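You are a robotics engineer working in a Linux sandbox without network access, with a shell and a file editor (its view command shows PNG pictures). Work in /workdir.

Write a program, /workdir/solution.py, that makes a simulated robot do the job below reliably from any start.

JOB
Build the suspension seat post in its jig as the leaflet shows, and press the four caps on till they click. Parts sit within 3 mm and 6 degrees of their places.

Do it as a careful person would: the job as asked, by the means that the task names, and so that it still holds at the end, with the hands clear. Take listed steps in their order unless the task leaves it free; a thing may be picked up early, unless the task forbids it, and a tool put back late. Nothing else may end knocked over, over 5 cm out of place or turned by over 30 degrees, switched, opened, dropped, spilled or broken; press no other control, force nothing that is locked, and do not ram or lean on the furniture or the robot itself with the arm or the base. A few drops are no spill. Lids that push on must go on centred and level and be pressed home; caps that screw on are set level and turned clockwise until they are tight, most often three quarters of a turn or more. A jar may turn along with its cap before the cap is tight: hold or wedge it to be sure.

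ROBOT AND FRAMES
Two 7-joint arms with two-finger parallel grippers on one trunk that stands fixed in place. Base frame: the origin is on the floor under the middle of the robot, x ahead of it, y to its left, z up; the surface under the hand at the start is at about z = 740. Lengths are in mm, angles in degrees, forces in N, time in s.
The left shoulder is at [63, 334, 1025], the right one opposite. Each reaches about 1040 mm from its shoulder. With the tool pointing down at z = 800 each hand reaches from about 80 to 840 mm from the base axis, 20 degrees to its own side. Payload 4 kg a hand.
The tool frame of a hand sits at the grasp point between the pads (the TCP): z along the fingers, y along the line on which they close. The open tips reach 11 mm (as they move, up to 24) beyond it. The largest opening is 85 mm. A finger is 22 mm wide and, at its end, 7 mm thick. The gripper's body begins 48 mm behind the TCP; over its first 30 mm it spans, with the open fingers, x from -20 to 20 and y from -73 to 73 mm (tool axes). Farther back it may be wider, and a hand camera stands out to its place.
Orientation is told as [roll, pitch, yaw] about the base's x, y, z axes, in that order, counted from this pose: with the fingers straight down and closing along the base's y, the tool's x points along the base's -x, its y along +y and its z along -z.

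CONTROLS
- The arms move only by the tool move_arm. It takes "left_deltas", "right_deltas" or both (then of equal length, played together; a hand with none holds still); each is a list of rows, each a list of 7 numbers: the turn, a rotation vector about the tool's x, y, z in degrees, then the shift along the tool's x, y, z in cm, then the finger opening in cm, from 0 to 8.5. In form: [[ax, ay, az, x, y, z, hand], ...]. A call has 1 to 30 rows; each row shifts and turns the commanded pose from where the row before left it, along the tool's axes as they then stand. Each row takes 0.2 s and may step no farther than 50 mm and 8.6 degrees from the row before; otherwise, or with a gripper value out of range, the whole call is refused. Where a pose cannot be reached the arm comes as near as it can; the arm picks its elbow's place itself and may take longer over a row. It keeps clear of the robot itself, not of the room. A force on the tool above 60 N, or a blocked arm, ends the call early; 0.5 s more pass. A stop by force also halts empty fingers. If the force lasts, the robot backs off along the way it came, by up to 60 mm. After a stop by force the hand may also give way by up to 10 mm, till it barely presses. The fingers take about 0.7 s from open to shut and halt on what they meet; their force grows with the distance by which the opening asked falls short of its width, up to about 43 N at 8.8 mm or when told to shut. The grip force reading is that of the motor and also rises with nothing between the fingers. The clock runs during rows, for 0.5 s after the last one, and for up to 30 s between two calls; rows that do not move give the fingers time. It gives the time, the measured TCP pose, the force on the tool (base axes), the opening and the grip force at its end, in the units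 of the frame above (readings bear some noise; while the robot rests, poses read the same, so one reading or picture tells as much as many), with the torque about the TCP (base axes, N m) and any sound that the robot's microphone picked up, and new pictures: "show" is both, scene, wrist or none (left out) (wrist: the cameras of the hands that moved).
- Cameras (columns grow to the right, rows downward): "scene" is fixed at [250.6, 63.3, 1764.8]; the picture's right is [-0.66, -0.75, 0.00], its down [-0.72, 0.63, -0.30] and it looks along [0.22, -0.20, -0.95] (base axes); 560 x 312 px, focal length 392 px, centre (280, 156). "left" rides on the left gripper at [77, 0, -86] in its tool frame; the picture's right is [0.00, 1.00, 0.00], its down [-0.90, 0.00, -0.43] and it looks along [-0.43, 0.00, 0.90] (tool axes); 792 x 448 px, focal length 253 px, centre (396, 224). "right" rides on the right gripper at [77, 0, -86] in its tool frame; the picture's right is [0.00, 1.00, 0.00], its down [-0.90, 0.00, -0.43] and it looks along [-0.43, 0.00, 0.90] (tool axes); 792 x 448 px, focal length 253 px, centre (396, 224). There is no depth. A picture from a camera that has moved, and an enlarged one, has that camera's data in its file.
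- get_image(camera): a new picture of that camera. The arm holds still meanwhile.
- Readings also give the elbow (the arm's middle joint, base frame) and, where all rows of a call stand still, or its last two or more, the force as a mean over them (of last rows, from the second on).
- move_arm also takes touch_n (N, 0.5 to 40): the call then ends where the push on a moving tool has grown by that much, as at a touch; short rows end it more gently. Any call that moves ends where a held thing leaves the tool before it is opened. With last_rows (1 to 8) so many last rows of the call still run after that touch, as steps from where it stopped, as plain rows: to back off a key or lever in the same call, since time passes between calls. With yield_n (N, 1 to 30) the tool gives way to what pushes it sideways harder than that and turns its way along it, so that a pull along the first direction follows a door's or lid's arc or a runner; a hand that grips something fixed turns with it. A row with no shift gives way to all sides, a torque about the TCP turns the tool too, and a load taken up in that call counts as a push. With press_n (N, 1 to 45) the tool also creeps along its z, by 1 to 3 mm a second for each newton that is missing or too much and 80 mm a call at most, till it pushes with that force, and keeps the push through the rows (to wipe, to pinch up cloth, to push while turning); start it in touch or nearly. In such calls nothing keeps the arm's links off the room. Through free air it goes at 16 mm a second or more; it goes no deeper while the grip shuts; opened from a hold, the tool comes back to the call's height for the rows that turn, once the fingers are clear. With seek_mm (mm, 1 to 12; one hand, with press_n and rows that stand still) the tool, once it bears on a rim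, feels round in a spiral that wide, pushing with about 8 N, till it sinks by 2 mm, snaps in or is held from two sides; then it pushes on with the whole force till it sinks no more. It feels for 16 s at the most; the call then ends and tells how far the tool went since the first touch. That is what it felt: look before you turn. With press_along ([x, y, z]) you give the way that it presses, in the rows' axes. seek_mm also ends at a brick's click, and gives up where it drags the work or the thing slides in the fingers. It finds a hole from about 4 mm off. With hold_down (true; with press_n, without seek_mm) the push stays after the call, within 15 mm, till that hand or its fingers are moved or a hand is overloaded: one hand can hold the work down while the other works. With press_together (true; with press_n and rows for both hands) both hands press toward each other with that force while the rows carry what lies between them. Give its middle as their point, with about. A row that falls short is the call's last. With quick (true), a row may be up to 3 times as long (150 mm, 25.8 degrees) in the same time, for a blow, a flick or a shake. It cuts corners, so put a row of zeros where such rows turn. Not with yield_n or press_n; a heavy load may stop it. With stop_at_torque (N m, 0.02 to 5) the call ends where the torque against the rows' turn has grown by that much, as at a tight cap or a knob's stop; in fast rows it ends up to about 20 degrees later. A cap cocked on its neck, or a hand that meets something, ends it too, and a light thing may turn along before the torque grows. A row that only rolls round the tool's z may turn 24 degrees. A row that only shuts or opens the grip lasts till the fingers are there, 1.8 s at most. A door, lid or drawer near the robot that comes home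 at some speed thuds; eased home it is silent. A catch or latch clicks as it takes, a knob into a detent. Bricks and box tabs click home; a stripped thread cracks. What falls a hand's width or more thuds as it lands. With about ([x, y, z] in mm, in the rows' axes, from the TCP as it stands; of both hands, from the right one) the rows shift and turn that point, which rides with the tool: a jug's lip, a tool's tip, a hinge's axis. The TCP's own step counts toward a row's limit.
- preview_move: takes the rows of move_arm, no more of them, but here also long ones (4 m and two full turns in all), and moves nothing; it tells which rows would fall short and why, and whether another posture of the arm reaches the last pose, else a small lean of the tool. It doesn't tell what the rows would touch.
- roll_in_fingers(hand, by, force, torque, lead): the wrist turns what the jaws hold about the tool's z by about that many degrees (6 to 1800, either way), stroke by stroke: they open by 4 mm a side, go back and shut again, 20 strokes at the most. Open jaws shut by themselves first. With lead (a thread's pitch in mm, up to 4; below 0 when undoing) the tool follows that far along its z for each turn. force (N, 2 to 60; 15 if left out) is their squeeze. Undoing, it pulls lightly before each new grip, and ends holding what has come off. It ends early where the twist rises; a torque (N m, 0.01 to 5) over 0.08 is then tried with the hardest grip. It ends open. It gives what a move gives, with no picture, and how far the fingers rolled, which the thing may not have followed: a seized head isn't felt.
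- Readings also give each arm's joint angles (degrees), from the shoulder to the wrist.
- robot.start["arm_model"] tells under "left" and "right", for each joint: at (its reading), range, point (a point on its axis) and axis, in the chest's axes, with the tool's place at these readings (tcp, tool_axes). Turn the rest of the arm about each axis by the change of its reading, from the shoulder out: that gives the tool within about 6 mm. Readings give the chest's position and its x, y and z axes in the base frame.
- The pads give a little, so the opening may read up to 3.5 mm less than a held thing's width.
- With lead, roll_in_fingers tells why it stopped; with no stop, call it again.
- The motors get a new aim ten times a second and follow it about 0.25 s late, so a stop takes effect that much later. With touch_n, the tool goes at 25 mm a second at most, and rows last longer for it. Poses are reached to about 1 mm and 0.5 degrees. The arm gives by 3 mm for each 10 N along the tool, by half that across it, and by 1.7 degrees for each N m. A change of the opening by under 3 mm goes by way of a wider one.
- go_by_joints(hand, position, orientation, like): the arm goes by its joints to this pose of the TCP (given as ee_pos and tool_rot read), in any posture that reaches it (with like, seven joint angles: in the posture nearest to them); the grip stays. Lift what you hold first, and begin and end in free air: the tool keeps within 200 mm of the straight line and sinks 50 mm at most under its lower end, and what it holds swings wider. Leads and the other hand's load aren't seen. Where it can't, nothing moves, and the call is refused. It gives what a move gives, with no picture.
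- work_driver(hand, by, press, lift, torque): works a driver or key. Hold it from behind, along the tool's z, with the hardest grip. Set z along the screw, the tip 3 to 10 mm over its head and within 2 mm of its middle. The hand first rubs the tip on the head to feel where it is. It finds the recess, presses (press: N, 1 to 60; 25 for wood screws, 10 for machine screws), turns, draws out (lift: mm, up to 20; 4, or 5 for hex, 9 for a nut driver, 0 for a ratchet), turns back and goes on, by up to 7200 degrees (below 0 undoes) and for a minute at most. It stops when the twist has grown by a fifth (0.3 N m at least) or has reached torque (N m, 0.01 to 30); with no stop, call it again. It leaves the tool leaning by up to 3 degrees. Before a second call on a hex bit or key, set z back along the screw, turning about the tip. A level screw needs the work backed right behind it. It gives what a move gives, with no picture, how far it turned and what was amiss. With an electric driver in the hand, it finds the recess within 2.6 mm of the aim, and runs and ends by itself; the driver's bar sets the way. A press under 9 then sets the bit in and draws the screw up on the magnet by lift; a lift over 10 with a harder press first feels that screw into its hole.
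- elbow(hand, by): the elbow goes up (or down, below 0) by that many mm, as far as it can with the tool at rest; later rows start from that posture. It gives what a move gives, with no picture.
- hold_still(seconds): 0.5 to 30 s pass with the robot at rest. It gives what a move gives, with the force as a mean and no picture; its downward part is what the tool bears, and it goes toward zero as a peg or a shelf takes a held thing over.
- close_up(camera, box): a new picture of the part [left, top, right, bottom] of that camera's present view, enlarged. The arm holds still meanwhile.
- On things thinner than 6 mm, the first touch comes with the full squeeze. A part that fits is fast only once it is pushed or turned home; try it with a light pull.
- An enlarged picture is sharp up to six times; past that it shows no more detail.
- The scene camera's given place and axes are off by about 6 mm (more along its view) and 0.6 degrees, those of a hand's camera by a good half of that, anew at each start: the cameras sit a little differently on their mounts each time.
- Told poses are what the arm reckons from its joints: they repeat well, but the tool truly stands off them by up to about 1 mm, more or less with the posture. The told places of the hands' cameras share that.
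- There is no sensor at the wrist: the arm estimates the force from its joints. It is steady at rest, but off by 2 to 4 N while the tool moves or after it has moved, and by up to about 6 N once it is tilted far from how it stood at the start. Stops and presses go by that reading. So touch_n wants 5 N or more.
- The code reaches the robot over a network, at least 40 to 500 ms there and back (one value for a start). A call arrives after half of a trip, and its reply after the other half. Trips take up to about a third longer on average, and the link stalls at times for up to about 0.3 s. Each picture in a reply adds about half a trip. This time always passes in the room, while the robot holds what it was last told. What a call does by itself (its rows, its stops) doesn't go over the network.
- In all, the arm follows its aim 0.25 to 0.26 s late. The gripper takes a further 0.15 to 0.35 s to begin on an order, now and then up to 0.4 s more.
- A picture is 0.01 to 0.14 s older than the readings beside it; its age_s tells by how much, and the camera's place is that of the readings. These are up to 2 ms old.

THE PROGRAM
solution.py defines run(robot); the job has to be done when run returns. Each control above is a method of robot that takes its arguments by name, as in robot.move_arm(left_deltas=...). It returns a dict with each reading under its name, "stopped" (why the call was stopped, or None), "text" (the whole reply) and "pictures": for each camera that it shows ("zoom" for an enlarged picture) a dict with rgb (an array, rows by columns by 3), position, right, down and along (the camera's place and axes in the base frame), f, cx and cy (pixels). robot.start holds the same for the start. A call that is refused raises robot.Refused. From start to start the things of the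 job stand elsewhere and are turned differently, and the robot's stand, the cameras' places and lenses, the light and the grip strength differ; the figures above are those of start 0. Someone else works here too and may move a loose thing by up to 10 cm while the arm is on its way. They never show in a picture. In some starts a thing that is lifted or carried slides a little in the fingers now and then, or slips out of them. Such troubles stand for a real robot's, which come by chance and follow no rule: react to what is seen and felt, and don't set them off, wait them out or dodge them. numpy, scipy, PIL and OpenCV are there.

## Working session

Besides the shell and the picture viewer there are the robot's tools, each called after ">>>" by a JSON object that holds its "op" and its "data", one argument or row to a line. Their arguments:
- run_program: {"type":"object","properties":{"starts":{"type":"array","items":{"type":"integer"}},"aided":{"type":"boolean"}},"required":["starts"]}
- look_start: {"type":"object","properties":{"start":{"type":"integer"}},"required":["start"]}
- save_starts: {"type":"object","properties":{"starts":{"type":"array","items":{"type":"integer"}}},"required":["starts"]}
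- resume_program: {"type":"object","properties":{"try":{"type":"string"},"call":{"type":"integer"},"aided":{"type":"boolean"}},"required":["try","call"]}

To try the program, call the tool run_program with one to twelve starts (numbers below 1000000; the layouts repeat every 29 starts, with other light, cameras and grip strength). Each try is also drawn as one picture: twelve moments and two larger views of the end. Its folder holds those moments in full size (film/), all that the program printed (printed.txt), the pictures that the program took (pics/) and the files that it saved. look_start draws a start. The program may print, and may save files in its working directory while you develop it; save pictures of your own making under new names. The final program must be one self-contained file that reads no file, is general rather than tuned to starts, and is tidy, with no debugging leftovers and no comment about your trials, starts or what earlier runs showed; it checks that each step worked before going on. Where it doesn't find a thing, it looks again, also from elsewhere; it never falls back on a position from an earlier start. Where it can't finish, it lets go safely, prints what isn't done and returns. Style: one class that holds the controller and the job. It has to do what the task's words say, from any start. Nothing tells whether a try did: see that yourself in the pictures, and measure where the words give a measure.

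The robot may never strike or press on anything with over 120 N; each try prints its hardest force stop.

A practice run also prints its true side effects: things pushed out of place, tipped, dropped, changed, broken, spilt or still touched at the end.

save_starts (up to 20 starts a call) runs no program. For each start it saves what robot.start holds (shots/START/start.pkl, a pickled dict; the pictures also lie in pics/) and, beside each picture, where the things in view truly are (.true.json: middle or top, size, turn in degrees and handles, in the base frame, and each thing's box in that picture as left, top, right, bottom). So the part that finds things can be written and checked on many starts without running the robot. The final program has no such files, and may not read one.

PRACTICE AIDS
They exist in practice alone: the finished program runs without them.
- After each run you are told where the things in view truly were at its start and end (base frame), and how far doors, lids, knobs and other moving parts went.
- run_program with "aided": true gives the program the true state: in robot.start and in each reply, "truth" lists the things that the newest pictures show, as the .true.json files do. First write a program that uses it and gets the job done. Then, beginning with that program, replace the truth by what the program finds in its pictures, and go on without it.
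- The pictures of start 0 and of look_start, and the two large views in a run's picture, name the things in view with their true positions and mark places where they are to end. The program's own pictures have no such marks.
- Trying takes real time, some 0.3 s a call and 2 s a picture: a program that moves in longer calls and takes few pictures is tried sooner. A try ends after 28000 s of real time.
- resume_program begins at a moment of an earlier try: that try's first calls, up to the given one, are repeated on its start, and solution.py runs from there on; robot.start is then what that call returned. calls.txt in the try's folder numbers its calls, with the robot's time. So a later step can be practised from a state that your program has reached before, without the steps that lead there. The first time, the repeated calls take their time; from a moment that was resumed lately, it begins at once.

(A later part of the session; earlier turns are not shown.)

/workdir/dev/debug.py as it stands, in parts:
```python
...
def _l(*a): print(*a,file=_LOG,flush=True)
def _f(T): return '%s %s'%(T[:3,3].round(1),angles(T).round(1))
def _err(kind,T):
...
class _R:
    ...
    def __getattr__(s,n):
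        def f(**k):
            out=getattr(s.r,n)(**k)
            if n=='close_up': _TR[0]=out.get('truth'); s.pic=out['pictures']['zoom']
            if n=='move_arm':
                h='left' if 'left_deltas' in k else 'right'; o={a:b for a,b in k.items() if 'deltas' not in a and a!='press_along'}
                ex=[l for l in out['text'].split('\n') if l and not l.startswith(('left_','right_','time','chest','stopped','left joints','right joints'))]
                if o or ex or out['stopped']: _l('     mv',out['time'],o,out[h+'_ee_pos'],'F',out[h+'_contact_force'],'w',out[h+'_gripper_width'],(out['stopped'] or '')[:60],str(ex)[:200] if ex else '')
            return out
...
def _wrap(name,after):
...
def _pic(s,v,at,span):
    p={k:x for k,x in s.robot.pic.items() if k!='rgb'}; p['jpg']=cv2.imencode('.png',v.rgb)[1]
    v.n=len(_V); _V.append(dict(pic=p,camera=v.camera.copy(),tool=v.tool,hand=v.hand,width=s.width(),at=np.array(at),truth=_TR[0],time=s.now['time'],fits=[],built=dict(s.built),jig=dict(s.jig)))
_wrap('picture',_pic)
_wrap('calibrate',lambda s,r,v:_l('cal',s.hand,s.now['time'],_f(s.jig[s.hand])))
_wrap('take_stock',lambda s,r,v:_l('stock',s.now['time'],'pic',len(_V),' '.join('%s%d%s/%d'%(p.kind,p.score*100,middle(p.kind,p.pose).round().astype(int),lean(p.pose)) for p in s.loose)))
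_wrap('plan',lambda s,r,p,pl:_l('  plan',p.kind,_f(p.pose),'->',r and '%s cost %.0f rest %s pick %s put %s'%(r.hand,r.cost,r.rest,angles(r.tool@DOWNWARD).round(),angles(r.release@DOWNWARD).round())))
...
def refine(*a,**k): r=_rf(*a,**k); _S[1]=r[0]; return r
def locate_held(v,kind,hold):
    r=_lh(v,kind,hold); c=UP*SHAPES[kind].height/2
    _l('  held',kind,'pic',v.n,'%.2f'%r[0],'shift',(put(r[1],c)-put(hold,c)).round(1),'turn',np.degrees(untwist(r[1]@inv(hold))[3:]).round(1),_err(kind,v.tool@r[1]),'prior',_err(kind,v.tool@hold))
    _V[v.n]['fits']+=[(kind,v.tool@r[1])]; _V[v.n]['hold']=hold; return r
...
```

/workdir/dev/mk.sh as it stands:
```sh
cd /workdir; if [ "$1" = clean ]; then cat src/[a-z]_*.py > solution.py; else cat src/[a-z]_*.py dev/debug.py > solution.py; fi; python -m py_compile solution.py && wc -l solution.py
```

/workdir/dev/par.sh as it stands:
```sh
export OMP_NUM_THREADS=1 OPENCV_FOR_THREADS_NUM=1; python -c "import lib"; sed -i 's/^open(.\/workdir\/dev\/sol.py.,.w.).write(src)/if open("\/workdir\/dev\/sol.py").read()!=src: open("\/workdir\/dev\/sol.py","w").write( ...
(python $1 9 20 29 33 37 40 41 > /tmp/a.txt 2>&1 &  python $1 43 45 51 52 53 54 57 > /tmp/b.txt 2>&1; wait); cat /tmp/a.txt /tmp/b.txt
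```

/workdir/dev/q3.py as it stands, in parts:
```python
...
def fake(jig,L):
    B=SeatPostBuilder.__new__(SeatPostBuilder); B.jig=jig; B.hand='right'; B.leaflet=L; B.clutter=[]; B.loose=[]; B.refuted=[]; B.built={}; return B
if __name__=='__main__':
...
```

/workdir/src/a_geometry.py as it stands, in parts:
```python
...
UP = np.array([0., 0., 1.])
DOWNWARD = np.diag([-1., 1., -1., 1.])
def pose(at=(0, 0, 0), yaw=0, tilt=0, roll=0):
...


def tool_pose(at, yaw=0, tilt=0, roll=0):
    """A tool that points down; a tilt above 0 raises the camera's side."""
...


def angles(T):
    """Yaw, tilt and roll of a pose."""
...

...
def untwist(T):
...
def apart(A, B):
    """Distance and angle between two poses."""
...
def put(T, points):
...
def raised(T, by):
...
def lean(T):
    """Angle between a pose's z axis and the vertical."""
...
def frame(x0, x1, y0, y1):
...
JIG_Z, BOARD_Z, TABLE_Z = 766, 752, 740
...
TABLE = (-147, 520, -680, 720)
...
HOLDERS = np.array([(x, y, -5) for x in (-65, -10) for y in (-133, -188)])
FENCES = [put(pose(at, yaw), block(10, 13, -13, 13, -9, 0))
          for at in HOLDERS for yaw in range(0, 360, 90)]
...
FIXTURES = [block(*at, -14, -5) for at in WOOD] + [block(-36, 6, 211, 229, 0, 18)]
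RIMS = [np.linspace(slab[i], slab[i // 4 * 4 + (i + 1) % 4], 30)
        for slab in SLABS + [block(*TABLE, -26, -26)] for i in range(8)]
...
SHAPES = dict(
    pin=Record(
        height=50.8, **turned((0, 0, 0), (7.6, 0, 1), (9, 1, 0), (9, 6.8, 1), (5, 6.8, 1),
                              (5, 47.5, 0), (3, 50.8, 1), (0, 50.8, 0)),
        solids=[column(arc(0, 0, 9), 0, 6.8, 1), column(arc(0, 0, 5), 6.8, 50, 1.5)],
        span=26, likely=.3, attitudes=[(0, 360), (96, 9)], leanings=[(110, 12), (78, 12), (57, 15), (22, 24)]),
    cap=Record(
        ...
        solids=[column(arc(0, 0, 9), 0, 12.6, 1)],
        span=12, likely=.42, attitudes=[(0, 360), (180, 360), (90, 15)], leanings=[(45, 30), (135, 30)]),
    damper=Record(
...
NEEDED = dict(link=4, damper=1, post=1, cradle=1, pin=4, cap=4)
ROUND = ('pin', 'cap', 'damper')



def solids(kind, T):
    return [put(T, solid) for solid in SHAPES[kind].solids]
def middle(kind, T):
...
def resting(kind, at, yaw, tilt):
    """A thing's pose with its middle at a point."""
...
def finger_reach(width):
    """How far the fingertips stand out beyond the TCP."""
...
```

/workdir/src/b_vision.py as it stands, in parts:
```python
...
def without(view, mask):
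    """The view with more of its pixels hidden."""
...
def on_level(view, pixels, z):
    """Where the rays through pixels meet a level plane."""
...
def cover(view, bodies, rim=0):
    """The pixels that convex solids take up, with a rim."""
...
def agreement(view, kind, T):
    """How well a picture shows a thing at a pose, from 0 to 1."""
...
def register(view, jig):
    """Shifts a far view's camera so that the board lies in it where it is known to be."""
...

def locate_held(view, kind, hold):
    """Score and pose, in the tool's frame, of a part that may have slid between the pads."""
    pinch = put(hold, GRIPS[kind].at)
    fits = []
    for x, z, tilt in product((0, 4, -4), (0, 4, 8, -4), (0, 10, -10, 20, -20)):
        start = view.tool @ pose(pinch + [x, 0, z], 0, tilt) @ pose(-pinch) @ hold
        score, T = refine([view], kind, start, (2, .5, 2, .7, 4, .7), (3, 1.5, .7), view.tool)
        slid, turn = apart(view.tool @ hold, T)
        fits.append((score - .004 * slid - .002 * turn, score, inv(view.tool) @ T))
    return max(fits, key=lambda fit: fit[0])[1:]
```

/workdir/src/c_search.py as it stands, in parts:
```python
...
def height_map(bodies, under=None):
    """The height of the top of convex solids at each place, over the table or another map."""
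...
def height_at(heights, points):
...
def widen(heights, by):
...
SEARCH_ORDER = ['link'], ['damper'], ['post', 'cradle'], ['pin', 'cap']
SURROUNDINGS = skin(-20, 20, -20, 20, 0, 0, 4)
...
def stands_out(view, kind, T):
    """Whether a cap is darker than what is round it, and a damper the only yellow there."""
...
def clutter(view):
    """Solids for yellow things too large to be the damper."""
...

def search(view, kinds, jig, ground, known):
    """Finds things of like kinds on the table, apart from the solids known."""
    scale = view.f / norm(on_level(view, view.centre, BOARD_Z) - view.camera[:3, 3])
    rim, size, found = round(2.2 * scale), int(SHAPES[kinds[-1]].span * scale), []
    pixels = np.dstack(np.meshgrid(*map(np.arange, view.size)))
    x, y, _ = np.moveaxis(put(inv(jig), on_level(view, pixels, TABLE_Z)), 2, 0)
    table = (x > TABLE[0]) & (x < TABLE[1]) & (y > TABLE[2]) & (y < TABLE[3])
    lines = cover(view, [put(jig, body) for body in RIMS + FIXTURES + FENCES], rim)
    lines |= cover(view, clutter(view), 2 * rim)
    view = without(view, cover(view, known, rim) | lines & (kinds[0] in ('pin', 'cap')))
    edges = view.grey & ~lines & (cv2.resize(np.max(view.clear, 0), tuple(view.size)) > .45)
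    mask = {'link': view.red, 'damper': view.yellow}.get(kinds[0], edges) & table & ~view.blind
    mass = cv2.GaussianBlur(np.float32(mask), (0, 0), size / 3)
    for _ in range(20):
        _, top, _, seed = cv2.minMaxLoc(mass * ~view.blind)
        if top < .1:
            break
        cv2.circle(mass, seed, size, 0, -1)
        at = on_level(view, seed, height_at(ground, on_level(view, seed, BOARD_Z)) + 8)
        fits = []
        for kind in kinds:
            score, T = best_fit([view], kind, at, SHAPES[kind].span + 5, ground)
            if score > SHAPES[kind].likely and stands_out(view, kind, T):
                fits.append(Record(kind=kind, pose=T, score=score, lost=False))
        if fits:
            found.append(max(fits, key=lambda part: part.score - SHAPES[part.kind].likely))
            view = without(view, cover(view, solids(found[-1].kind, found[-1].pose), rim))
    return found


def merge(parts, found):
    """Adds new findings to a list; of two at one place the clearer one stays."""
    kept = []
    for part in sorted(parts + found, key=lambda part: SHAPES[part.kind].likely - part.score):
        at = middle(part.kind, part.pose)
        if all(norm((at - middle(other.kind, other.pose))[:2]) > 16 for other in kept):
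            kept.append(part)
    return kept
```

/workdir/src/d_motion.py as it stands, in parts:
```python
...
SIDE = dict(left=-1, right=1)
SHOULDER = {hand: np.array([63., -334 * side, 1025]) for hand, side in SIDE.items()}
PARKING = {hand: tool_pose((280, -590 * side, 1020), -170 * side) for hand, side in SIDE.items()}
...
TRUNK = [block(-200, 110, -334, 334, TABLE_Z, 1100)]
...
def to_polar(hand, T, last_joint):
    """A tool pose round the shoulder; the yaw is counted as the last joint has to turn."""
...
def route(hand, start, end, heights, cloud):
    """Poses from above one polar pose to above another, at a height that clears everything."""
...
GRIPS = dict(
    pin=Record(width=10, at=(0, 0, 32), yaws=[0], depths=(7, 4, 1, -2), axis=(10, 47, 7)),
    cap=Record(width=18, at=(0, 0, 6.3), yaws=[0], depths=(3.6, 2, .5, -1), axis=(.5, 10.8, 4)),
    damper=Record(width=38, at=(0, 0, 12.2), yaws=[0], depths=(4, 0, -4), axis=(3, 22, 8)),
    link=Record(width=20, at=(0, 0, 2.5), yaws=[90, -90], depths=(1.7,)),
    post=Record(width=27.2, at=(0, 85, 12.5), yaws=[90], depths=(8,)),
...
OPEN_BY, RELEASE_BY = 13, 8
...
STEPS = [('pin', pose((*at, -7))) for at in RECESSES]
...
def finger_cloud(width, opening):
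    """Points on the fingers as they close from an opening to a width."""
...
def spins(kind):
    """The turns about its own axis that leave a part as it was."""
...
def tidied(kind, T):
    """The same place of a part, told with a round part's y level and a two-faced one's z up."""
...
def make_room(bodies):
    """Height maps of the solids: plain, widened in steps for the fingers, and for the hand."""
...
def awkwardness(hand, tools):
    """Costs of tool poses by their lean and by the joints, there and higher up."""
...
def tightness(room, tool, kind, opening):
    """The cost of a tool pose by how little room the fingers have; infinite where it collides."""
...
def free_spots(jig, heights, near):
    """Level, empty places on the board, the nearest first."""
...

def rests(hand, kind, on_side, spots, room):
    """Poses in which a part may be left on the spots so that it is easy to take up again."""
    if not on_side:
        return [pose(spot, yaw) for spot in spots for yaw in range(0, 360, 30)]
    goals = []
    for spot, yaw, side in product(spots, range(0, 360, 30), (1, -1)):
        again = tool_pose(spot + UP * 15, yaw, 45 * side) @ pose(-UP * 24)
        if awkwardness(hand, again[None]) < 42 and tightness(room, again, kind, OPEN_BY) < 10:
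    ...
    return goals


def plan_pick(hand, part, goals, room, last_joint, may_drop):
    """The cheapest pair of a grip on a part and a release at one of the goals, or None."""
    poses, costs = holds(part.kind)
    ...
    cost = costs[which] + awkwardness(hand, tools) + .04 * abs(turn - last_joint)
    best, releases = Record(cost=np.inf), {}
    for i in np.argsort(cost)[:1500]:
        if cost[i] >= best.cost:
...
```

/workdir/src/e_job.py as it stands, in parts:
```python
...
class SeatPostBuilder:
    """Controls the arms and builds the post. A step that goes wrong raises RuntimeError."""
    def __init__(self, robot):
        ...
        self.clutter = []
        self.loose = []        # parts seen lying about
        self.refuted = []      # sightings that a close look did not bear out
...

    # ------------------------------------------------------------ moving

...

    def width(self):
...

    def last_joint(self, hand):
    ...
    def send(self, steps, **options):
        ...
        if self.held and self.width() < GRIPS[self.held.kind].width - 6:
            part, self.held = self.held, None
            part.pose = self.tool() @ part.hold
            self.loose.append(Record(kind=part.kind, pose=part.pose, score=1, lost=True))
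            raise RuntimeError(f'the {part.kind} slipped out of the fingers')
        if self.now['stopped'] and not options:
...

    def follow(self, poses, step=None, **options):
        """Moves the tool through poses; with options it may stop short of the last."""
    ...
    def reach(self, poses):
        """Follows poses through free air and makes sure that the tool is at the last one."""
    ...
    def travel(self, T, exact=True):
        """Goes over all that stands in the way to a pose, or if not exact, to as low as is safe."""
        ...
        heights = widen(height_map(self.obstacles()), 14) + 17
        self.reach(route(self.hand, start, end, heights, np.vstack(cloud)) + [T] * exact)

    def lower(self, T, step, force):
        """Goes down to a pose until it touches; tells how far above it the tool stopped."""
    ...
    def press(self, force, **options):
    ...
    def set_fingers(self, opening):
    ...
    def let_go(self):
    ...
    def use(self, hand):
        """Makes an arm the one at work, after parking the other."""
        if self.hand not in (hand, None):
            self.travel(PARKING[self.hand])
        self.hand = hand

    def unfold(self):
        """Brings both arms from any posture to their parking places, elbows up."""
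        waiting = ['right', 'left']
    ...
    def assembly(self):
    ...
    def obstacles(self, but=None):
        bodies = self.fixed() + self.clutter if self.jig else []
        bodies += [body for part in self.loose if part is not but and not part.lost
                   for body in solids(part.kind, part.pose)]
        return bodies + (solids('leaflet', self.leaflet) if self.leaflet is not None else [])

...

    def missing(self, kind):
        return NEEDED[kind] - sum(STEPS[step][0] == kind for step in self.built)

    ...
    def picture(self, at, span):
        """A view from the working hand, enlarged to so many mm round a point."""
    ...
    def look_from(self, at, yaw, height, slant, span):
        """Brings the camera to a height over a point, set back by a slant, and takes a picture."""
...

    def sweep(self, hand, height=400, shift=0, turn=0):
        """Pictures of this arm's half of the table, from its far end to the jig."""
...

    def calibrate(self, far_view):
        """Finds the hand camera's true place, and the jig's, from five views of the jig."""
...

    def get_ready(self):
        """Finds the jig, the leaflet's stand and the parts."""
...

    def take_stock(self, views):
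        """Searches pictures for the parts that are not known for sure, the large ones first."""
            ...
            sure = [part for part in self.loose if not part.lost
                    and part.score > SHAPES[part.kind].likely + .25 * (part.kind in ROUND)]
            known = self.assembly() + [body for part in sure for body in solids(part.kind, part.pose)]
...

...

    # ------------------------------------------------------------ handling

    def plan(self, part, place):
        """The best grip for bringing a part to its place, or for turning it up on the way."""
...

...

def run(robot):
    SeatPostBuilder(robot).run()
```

```bash
cd /workdir && python - <<'EOF'
def sub(f,a,b):
    s=open(f).read(); assert s.count(a)==1,(f,a,s.count(a)); open(f,'w').write(s.replace(a,b))
def cut(f,a,b,new):
    s=open(f).read(); i=s.index(a); j=s.index(b,i) if b else len(s); open(f,'w').write(s[:i]+new+s[j:])

cut('src/b_vision.py','def locate_held',None,'''def locate_held(view, kind, hold):
    """The pose, in the tool's frame, of a part that may have slid between the pads."""
    firm, T = refine([view], kind, view.tool @ hold, (.6, .3, .12, .15, .15, .3), (1.5, .7),
                     view.tool)
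    pinch, fits = put(hold, GRIPS[kind].at), []
    tilts, slack = ([0], .2) if kind == 'cap' else ((0, 10, -10, 20, -20), 4)
    for x, z, tilt in product((0, 4, -4, 8, -8), (0, 4, -4, 8, -8), tilts):
        start = view.tool @ pose(pinch + [x, 0, z], 0, tilt) @ pose(-pinch) @ hold
        score, slid = refine([view], kind, start, (2, .5, 2, .7, slack, .7), (3, 1.5, .7),
                             view.tool)
        shift, turn = apart(view.tool @ hold, slid)
        fits.append((score - .004 * shift - .002 * turn, slid))
    score, slid = max(fits, key=lambda fit: fit[0])
    return inv(view.tool) @ (slid if score > max(.3, 1.35 * firm) else T)
''')

cut('src/c_search.py','def search(','def merge','''def in_holders(view, jig):
    """The pins that stand in their holders."""
    fits = [refine([view], 'pin', jig @ pose(at - 9 * UP), (1, 1, .3, .1, .1, .01))
            for at in HOLDERS]
    return [Record(kind='pin', pose=T, score=score) for score, T in fits if score > .33]


def search(view, kinds, jig, ground, known):
    """Finds things of like kinds on the table, apart from the solids known."""
    scale = view.f / norm(on_level(view, view.centre, BOARD_Z) - view.camera[:3, 3])
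    rim, size = round(2.2 * scale), int(SHAPES[kinds[-1]].span * scale)
    pixels = np.dstack(np.meshgrid(*map(np.arange, view.size)))
    x, y, _ = np.moveaxis(put(inv(jig), on_level(view, pixels, TABLE_Z)), 2, 0)
    table = (x > TABLE[0]) & (x < TABLE[1]) & (y > TABLE[2]) & (y < TABLE[3])
    lines = cover(view, [put(jig, body) for body in RIMS + FIXTURES + FENCES], rim)
    lines |= cover(view, clutter(view), 2 * rim)
    found = in_holders(view, jig) if 'pin' in kinds else []
    known = known + [body for part in found for body in solids(part.kind, part.pose)]
    view = without(view, cover(view, known, rim) | lines & (kinds[0] in ('pin', 'cap')))
    edges = view.grey & ~lines & (cv2.resize(np.max(view.clear, 0), tuple(view.size)) > .45)
    mask = {'link': view.red, 'damper': view.yellow}.get(kinds[0], edges) & table & ~view.blind
    mass = cv2.GaussianBlur(np.float32(mask), (0, 0), size / 3)
    for _ in range(20):
        _, top, _, seed = cv2.minMaxLoc(mass * ~view.blind)
        if top < .1:
            break
        cv2.circle(mass, seed, size, 0, -1)
        at = on_level(view, seed, height_at(ground, on_level(view, seed, BOARD_Z)) + 8)
        fits = []
        for kind in kinds:
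            score, T = best_fit([view], kind, at, SHAPES[kind].span + 5, ground)
            if score and kind == 'pin':
                body = cover(view, solids(kind, T))
                score += .3 * (mask[body].sum() / (body.sum() + 1) - .4)
            if score > SHAPES[kind].likely and stands_out(view, kind, T):
                fits.append(Record(kind=kind, pose=T, score=score))
        if fits:
            found.append(max(fits, key=lambda part: part.score - SHAPES[part.kind].likely))
            view = without(view, cover(view, solids(found[-1].kind, found[-1].pose), rim))
    return found


''')
sub('src/a_geometry.py',"span=26, likely=.3, attitudes=[(0, 360), (96, 9)], leanings=[(110, 12), (78, 12), (57, 15), (22, 24)]),",
"span=26, likely=.25, attitudes=[(0, 360), (96, 9)],\n        leanings=[(110, 12), (78, 12), (57, 15), (22, 24)]),")
sub('src/a_geometry.py',"span=12, likely=.42, attitudes=[(0, 360), (180, 360), (90, 15)], leanings=[(45, 30), (135, 30)]),",
"span=12, likely=.42, attitudes=[(0, 360), (90, 15), (180, 360)],\n        leanings=[(45, 30), (135, 30)]),")
sub('src/a_geometry.py',"ROUND = ('pin', 'cap', 'damper')\n\n\n\n","ROUND = ('pin', 'cap', 'damper')\n\n\n")

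cut('src/d_motion.py','def rests(','def plan_pick','''def rests(hand, kind, tilt, spots, room):
    """Poses in which a part may be left on the spots so that it is easy to take up again."""
    if not tilt:
        return [pose(spot, yaw) for spot in spots for yaw in range(0, 360, 30)]
    height = -np.vstack(solids(kind, resting(kind, (0, 0, 0), 0, tilt)))[:, 2].min()
    goals = []
    for spot, yaw, side in product(spots, range(0, 360, 30), (1, -1)):
        again = tool_pose(spot + UP * 15, yaw, 45 * side) @ pose(-UP * 24)
        if awkwardness(hand, again[None]) < 42 and tightness(room, again, kind, OPEN_BY) < 10:
            goals.append(resting(kind, spot + UP * height, yaw, tilt * side))
    return goals


''')
sub('src/d_motion.py',"def plan_pick(hand, part, goals, room, last_joint, may_drop):","def plan_pick(hand, part, goals, room, last_joint, failed, may_drop):")
sub('src/d_motion.py',"""    best, releases = Record(cost=np.inf), {}
""","""    for tool in failed:
        near = norm(tools[:, :3, 3] - tool[:3, 3], axis=1) < 20
        cost += 45 * near * (np.sum(tools[:, :3, :3] * tool[:3, :3], (1, 2)) > 2.7)
    best, releases = Record(cost=np.inf), {}
""")

f='src/e_job.py'
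cut(f,"        self.loose = []        # parts","    # ------------------------------------------------------------ moving",'''        self.loose = []        # parts seen lying about, the clearest first
        self.refuted = []      # sightings that a close look did not bear out
        self.hints = []        # places near which a part went astray
        self.failed = []       # tool poses of grips that came to nothing
        self.built = set()     # the steps that are done
        self.clicked = False

''')
sub(f,"""            part, self.held = self.held, None
            part.pose = self.tool() @ part.hold
            self.loose.append(Record(kind=part.kind, pose=part.pose, score=1, lost=True))
""","""            part, self.held = self.held, None
            self.hints.append(middle(part.kind, self.tool() @ part.hold))
""")
sub(f,"""        self.reach(route(self.hand, start, end, heights, np.vstack(cloud)) + [T] * exact)
""","""        poses = route(self.hand, start, end, heights, np.vstack(cloud))
        if exact:
            self.reach(poses + [T])
        else:
            self.follow(poses)
""")
sub(f,"""            self.travel(PARKING[self.hand])
        self.hand = hand""","""            self.travel(PARKING[self.hand])
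        self.hand = hand

    def nearest_hand(self, at):
        return min(SIDE, key=lambda hand: norm(at - SHOULDER[hand]) - 100 * (hand == self.hand))""")
sub(f,"""        bodies += [body for part in self.loose if part is not but and not part.lost
                   for body in solids(part.kind, part.pose)]
""","""        for kind in NEEDED:
            bodies += [body for rank, part in enumerate(self.parts(kind))
                       if part is not but and (part.score > .6 or rank < self.missing(kind))
                       for body in solids(kind, part.pose)]
""")
sub(f,"""    def missing(self, kind):""","""    def parts(self, kind):
        return [part for part in self.loose if part.kind == kind]

    def forget(self, part):
        self.loose = [other for other in self.loose if other is not part]

    def missing(self, kind):""")
cut(f,"    def sweep(self","    def calibrate(",'''    def sweep(self, hand):
        """Pictures of this arm's half of the table, from its far end to the jig."""
        self.use(hand)
        jig, side = self.frame(), -SIDE[hand]
        return [self.look_from(put(jig, [80, 22 + side * y, -14]), angles(jig)[0] + side * 90,
                               400, 9, 570) for y in (400, 240, 80)]

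''')
cut(f,"    def take_stock(self","    # ------------------------------------------------------------ handling",'''    def take_stock(self, views, thorough=False):
        """Searches pictures for parts, the large ones first; if thorough, for known ones too."""
        ground = self.ground()
        for view in views:
            register(view, self.jig[view.hand])
            self.clutter += clutter(view)
        for kinds, view in product(SEARCH_ORDER, views):
            sure = [part for part in self.loose
                    if part.score > SHAPES[part.kind].likely + .3 * (part.kind in ROUND)]
            known = self.assembly()
            known += [body for part in sure for body in solids(part.kind, part.pose)]
            if self.leaflet is not None:
                known += solids('leaflet', refine([view], 'leaflet', self.leaflet,
                                                  (3, 3, .3, .1, .1, .5), (6, 3, 2))[1])
            counted = [] if thorough else [part.kind for part in sure]
            kinds = [kind for kind in kinds if counted.count(kind) < self.missing(kind)]
            found = search(view, kinds, self.jig[view.hand], ground, known) if kinds else []
            self.loose = merge(self.loose, [part for part in found if part.score > .6 or all(
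                norm(middle(part.kind, part.pose) - at) > 12 for at in self.refuted)])

    def search_near(self, at, thorough=False):
        """Looks anew at the surroundings of a point, from two sides."""
        at = np.r_[at[:2], BOARD_Z]
        self.use(self.nearest_hand(at))
        swing = to_polar(self.hand, pose(at), 0)[1]
        self.take_stock([self.look_from(at, swing - SIDE[self.hand] * yaw, 290, 14, 480)
                         for yaw in (120, 210)], thorough)

    def search_spots(self, near):
        """Points all over the open table, the nearest first."""
        spots = put(self.frame(), list(product((0, 190, 380), range(-480, 600, 200), [-14])))
        spots = spots[height_at(widen(height_map(self.obstacles()), 30), spots) < BOARD_Z + 90]
        return sorted(spots, key=lambda spot: norm(spot - near))

    def inspect(self, part, plan):
        """Measures a loose part from close by, from two sides unless it stands plainly.

        Tells whether it is there; if not, it is forgotten.
        """
        kind, ground, at = part.kind, self.ground(), middle(part.kind, part.pose)
        self.use(plan.hand if plan else self.nearest_hand(at))
        swing = to_polar(self.hand, pose(at), 0)[1]
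        yaw = angles(plan.tool @ DOWNWARD)[0] if plan else swing - 140 * SIDE[self.hand]
        span, radius = 4 * SHAPES[kind].span + 70, SHAPES[kind].span / 2 + 12
        height, least = {'pin': 205, 'post': 215}.get(kind, 190), max(.46, SHAPES[kind].likely)
        views = [self.look_from(at, yaw, height, 5 if kind == 'post' else 21, span)]
        score, T = best_fit(views, kind, at, radius, ground)
        around = height_at(ground, (middle(kind, T) if score else at) + SURROUNDINGS)
        if score < least + .1 or lean(T) > 2 or kind in ROUND and np.ptp(around) > 3:
            turn = np.copysign(70, -SIDE[self.hand] * self.last_joint(self.hand))
            views.append(self.look_from(at, yaw + turn, height, 21, span))
            score, T = max((best_fit(order, kind, at, radius, ground)
                            for order in (views, views[::-1])), key=lambda fit: fit[0])
        if score > least and any(stands_out(view, kind, T) for view in views):
            part.pose, part.score = tidied(kind, T), max(score, .7)
            self.loose = merge(self.loose, [])
            return True
        self.forget(part)
        self.refuted.append(at)
        self.hints += [at] * (part.score > .5)
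        return False

    def choose(self, step):
        """A loose part for a step, as measured by the arm that is to take it, and a plan for it."""
        kind, blocked, spots = STEPS[step][0], [], None
        for _ in range(40):
            parts = [part for part in self.parts(kind) if all(part is not p for p in blocked)]
            if self.hints:
                self.search_near(self.hints.pop(), thorough=True)
            elif parts:
                part = parts[0]
                if not self.inspect(part, self.plan(part, step)):
                    continue
                plan = self.plan(part, step)
                if plan and plan.hand != self.hand:
                    plan = self.inspect(part, plan) and self.plan(part, step, [self.hand])
                if plan:
                    return part, plan
                blocked.append(part)
            elif len(blocked) >= self.missing(kind):
                raise RuntimeError(f'the fingers have no room at the {kind}')
            else:
                spots = self.search_spots(self.tool()[:3, 3]) if spots is None else spots
                if not spots:
                    break
                self.search_near(spots.pop(0))
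        raise RuntimeError(f'no loose {kind} is to be found')

''')
cut(f,"    def plan(self",None,'''    def plan(self, part, step, hands=SIDE):
        """The best grip for bringing a part to its place, or else to where it is easier to take."""
        kind, place = STEPS[step]
        room = make_room(self.obstacles(but=part) + TRUNK)
        part.pose = tidied(kind, part.pose)
        spots = free_spots(self.frame(), room.fingers[0], middle(kind, part.pose))
        detours = [tilt for tilt, _ in SHAPES[kind].attitudes if kind in ROUND]
        best = None
        for tilt, hand in product([None] + detours, hands):
            extra = (0 if tilt is None else 70 + tilt) + 15 * (hand != self.hand)
            if best and best.cost < extra + 20:
                continue
            goals = (self.jig[hand] @ place @ spins(kind) if tilt is None
                     else rests(hand, kind, tilt, spots, room))
            plan = plan_pick(hand, part, goals, room, self.last_joint(hand), self.failed,
                             tilt is not None)
            if plan and (not best or plan.cost + extra < best.cost):
                best, plan.cost = plan, plan.cost + extra
        return best

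    def take(self, part, plan):
        """Closes the fingers on a loose part."""
        grip = GRIPS[part.kind]
        self.opening[self.hand] = grip.width + OPEN_BY
        self.travel(raised(plan.tool, 42))
        if self.lower(plan.tool, 5, 8) > 2.5:
            self.hints.append(middle(part.kind, part.pose))
            raise RuntimeError(f'the fingers met something above the {part.kind}')
        if self.now['stopped']:
            self.follow([raised(self.tool(), .8)])
        self.set_fingers(0)
        if not -4 < self.width() - grip.width < 2.5:
            self.let_go()
            raise RuntimeError(f'the fingers did not close on the {part.kind}')
        miss = (inv(self.tool()) @ plan.tool @ plan.hold - plan.hold)[:3, 3]
        self.forget(part)
        self.held = Record(kind=part.kind, hold=pose(miss * [1, 0, 1]) @ plan.hold,
                           origin=part.pose, grip=plan.tool)

    def line_up(self, goal):
        """Carries the held part to just above a pose and measures how it sits in the fingers."""
        held = self.held
        outline = np.vstack(solids(held.kind, goal))
        clear = np.max(height_at(widen(height_map(self.obstacles()), 6), outline) - outline[:, 2])
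        self.travel(raised(goal @ inv(held.hold), clear + 14))
        span = 2 * SHAPES[held.kind].span + 115
        view = self.picture(middle(held.kind, self.tool() @ held.hold), span)
        held.hold = locate_held(view, held.kind, held.hold)
        return view, clear + 6

    def set_down(self, tool):
        """Lowers the held part toward a tool pose till it stands, and lets go."""
        kind, hold = self.held.kind, self.held.hold
        self.lower(raised(tool, -4), 2, 6)
        if self.now['stopped']:
            self.follow([raised(self.tool(), .5)])
        self.let_go()
        self.loose.insert(0, Record(kind=kind, pose=tool @ hold, score=1))
        self.follow([raised(self.tool(), 45)], 15)

    def put_aside(self, goal):
        """Leaves the held part at a pose on the board."""
        self.line_up(goal)
        tool = goal @ inv(self.held.hold)
        self.reach([raised(tool, 12)])
        self.set_down(tool)

    def put_back(self):
        """Returns the held part to where it was taken from."""
        held = self.held
        shift = middle(held.kind, held.origin) - middle(held.kind, held.grip @ held.hold)
        tool = pose(shift) @ held.grip
        self.travel(raised(tool, 20))
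        self.set_down(tool)

    def insert(self, goal):
        """Lowers the held part into its place, and lets go once it or the fingertips are down."""
        kind = self.held.kind
        for attempt in range(3):
            view, clear = self.line_up(goal)
            hidden = self.assembly() + solids(kind, view.tool @ self.held.hold)
            jig = refine([without(view, cover(view, hidden, 4))], 'jig', self.frame(),
                         (.5, .5, .2, .02, .02, .25), (1.5, .8))[1]
            tool = jig @ inv(self.frame()) @ goal @ inv(self.held.hold)
            tips = put(tool, finger_cloud(GRIPS[kind].width, GRIPS[kind].width))
            tool = raised(tool, max(0, goal[2, 3] - 1 - tips[:, 2].min()))
            self.reach([raised(tool, clear)])
            gap = self.lower(raised(tool, -5), 3, 7) - 5
            if gap > 3.5 and attempt and not self.clicked:
                self.press(12, seek_mm=4)
            elif kind == 'cap' and gap < 6:
                self.press(25)
            gap = self.tool()[2, 3] - tool[2, 3]
            if gap < 3.5 or self.clicked:
                self.let_go()
                return
            self.follow([raised(self.tool(), max(4, clear + 8 - gap))], 6)
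        raise RuntimeError(f'the {kind} does not go into its place')

    def press_cap(self, goal):
        """Pushes on a cap with the shut fingertips; tells whether it is home."""
        yaw = angles(self.tool() @ DOWNWARD)[0]
        tool = tool_pose(put(goal, UP * (SHAPES['cap'].height + finger_reach(0))), yaw)
        self.opening[self.hand] = 0
        self.travel(raised(tool, 18))
        self.lower(raised(tool, -3), 2, 6)
        self.press(40)
        home = self.clicked or abs(self.tool()[2, 3] - tool[2, 3]) < 1.2
        self.follow([raised(self.tool(), 25)])
        return home

    def is_seated(self, step):
        """Looks whether a part lies in its place, if need be from a second side."""
        kind, place = STEPS[step]
        goal, yaw = self.frame() @ place, angles(self.tool() @ DOWNWARD)[0]
        at = middle(kind, goal)
        for turn in 0, np.copysign(70, -SIDE[self.hand] * self.last_joint(self.hand)):
            view = self.look_from(at, yaw + turn, 180, 21, 4 * SHAPES[kind].span + 70)
            score, T = refine([view], kind, goal, (1, 1, .5, 1, 1, 1))
            if score > .4 and norm(middle(kind, T) - at) < 3:
                return True
        return False

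    def confirm(self, step):
        """Counts a step as done or not by where its part lies; a cap has to be home, too."""
        kind, place = STEPS[step]
        done = self.is_seated(step)
        if kind == 'cap':
            done = self.clicked or done and self.press_cap(self.frame() @ place)
        self.built = self.built | {step} if done else self.built - {step}
        return done

    def advance(self, step):
        """Takes a part for a step, and either fits it or leaves it handier for the next try."""
        kind, place = STEPS[step]
        part, plan = self.choose(step)
        self.clicked = False
        self.failed.append(plan.tool)
        self.take(part, plan)
        if plan.rest:
            self.put_aside(plan.release @ plan.hold)
        else:
            self.insert(plan.release @ plan.hold)
            if not self.confirm(step):
                self.hints.append(put(self.frame(), place[:3, 3]))
                raise RuntimeError(f'the {kind} is not in its place')
        self.failed.pop()

    def recover(self, step):
        """Frees the hand; after a mishap at the jig, checks that step and the pins that stand free."""
        if self.held:
            self.put_back()
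        elif any(norm((at - self.frame()[:3, 3])[:2]) < 110 for at in self.hints):
            free = [pin for pin in self.built if pin < 4 and 4 + pin % 2 not in self.built]
            for other in [step] + free:
                self.confirm(other)

    def build(self):
        self.get_ready()
        tries = [0] * len(STEPS)
        while len(self.built) < len(STEPS):
            step = min(set(range(len(STEPS))) - self.built)
            tries[step] += 1
            if tries[step] > 12:
                raise RuntimeError(f'the {STEPS[step][0]} could not be fitted')
            try:
                built = set(self.built)
                self.recover(step)
                if built == self.built:
                    self.advance(step)
            except (RuntimeError, self.robot.Refused) as trouble:
                print(f'Step {step + 1}: {trouble}.')

    def run(self):
        try:
            self.build()
            print('The seat post is built and its four caps are on.')
        except (RuntimeError, self.robot.Refused) as trouble:
            left = ', '.join(kind for step, (kind, _) in enumerate(STEPS) if step not in self.built)
            print(f'Not finished: {trouble}. Still to be fitted: {left}.')
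        try:
            if self.held:
                self.put_back()
            self.use(None)
        except (RuntimeError, self.robot.Refused) as trouble:
            print(f'The arm is not parked: {trouble}.')


def run(robot):
    SeatPostBuilder(robot).run()
''')

f='dev/debug.py'
cut(f,"_wrap('take_stock'","def run(robot)",'''_wrap('take_stock',lambda s,r,v,*a:_l('stock',s.now['time'],'pic',len(_V),' '.join('%s%d%s/%d'%(p.kind,p.score*100,str(middle(p.kind,p.pose).round().astype(int).tolist()).replace(' ',''),lean(p.pose)) for p in s.loose)))
_wrap('plan',lambda s,r,p,*a:_l('  plan',p.kind,_f(p.pose),'->',r and '%s cost %.0f rest %s pick %s put %s'%(r.hand,r.cost,r.rest,angles(r.tool@DOWNWARD).round(),angles(r.release@DOWNWARD).round())))
def _ins(s,r,p,g): _l('  inspect' if r else '  REFUTED',p.kind,'pic',len(_V)-1,'%.2f'%_S[0],_f(p.pose),_err(p.kind,p.pose)); _V[-1]['fits'].append((p.kind,p.pose))
_wrap('inspect',_ins)
_wrap('take',lambda s,r,p,pl:_l('  took',s.now['time'],s.width(),_f(s.held.hold)))
_wrap('confirm',lambda s,r,st:_l('DONE' if r else 'NOT','step',st,STEPS[st][0],s.now['time'],'click' if s.clicked else '','pic',len(_V)-1,'%.2f'%_S[1],_err(STEPS[st][0],s.frame()@STEPS[st][1]),'cpu %.0f'%_time.process_time()))
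for _n in ('set_down','put_back','press_cap','search_near'): _wrap(_n,lambda s,r,*a,_n=_n,**k:_l('  '+_n,s.now['time'],r))
for _n in ('reach','choose','insert','advance','recover'): _wrap(_n,lambda *a,**k:0)
_S=[0,0]; _bf=best_fit; _lh=locate_held; _rf=refine
def best_fit(*a): r=_bf(*a); _S[0]=r[0]; return r
def refine(*a,**k): r=_rf(*a,**k); _S[1]=r[0]; return r
def locate_held(v,kind,hold):
    r=_lh(v,kind,hold); c=UP*SHAPES[kind].height/2
    _l('  held',kind,'pic',v.n,'%.2f'%agreement(v,kind,v.tool@r),'shift',(put(r,c)-put(hold,c)).round(1),'turn',np.degrees(untwist(r@inv(hold))[3:]).round(1),_err(kind,v.tool@r),'prior',_err(kind,v.tool@hold))
    _V[v.n]['fits']+=[(kind,v.tool@r)]; _V[v.n]['hold']=hold; return r
''')
sub(f,"built=dict(s.built)","built=set(s.built)")
sub(f,"if o or ex or out['stopped']:","ex=[l for l in ex if l.strip() and 'truth' not in l[:8]]\n                if o or out['stopped'] or any(l.startswith('heard') for l in ex):")
EOF
sed -i 's/B.built={}/B.built=set()/' dev/q3.py; sh dev/mk.sh; cd dev; sh par.sh q3.py
```

```text
1510 solution.py
9 28s ca96 T13/0 | pi74 | pi62 | pi62 E10 | pi56 E10 T30/0
20 20s pi78 | F:pin68 | pi66 | F:pin63 | F:cap51 | F:cap47 | MISS:pin/0 | MISS:pin/0 | MISS:cap/180 | MISS:cap/180
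29 23s F:pin67 | pi65 | pi62 | pi52 | pi51 | F:pin31 | F:pin31 | F:pin28 | F:pin28 | F:pin27 | MISS:cap/180
33 25s pi66 | pi60 | pi53 E3 | pi30
37 25s pi84 | pi74 | pi68 | ca82 T0/180 | pi63 | F:pin28 | F:cap44 | F:pin25
40 28s pi75 | ca90 E3 | pi67 | pi63 | pi58 | F:cap50 | F:pin28 | F:cap45 | F:pin25
41 32s F:pin71 | pi71 | pi56 | pi50 | pi46 | MISS:cap/180
43 26s pi60 E14 | pi59 | pi56 | pi35 | F:cap46
45 20s pi71 | cr93 E3 | pi63 | li73 E3 | pi45 E11 | li66 E4 | pi39 E3
51 19s pi78 | ca92 T0/180 | pi65 | pi58 | pi54 | da46 E13 | F:pin26
52 25s pi73 | pi68 | pi60 | pi53 | F:pin25
53 22s F:pin66 | pi63 | pi63 | pi62 | ca79 E3 T89/180 | MISS:pin/0 | MISS:cap/180
54 22s pi66 | F:pin63 | pi60 | F:pin57 | F:pin55 | pi55 E12 | pi42 | F:pin35 | F:pin33 | F:pin31 | F:pin29 | F:pin27 | MISS:cap/180 | MISS:cap/0
57 30s pi70 | F:pin64 | pi57 | pi48 | pi36 | F:cap45 | F:pin26 | F:cap42 | F:pin25 | MISS:cap/180
```

```bash
cd /workdir && python - <<'EOF'
def sub(f,a,b):
    s=open(f).read(); assert s.count(a)==1,(f,a,s.count(a)); open(f,'w').write(s.replace(a,b))
sub('src/a_geometry.py',"span=26, likely=.25,","span=26, likely=.3,")
sub('src/c_search.py',"""            if score and kind == 'pin':
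                body = cover(view, solids(kind, T))
                score += .3 * (mask[body].sum() / (body.sum() + 1) - .4)
""","""            if kind == 'pin' and 0 < score < .45:  # a faint pin still fills its outline with edges
                body = cover(view, solids(kind, T))
                score = min(.45, score + .3 * (mask[body].sum() / (body.sum() + 1) - .3))
""")
sub('src/e_job.py',"likely + .3 * (part.kind in ROUND)]","likely + .25 * (part.kind in ROUND)]")
EOF
sh dev/mk.sh; cd dev; sh par.sh q3.py
```

```text
1510 solution.py
9 28s ca96 T13/0 | pi64 | pi59 | pi56 | pi50 E10
20 33s pi64 | pi62 | pi53 | pi45 | F:cap51 | F:pin35 | F:pin32 | F:pin31 | F:pin31
29 28s ca84 T0/180 | pi52 | pi46 | pi45 | pi45 | F:pin34 | F:pin31 | F:pin31 | F:pin30
33 23s pi55 | pi53 E3 | pi45 | pi33
37 25s ca82 T0/180 | pi69 | pi62 | pi62 | pi47 | F:cap44 | F:pin32 | F:pin31
40 29s ca90 E3 | pi70 | pi56 | pi51 | pi45 | F:cap50 | F:pin31
41 21s ca87 T0/180 | pi65 | pi50 | pi45 | pi45
43 25s pi51 E14 | pi47 | pi45 | pi38 | F:cap46
45 28s cr93 E3 | pi66 | li73 E3 | pi49 | li66 E4 | pi45 E11 | pi42 E3
51 28s ca92 T0/180 | pi62 | pi52 | pi45 | pi45 | da46 E13
52 30s pi62 | pi57 | pi57 | pi48
53 25s pi69 | ca79 T0/180 | ca79 E3 T89/180 | pi56 | pi47 | pi46 | F:pin33
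54 25s ca80 E13 | pi61 | pi55 | pi49 E12 | F:pin47 | pi45 | F:pin45 | F:pin37 | F:pin34 | F:pin33 | F:pin33 | F:pin32 | F:pin32 | F:pin32 | F:pin31 | F:pin30
57 20s pi58 | pi47 | pi45 | pi39 | F:cap42
```

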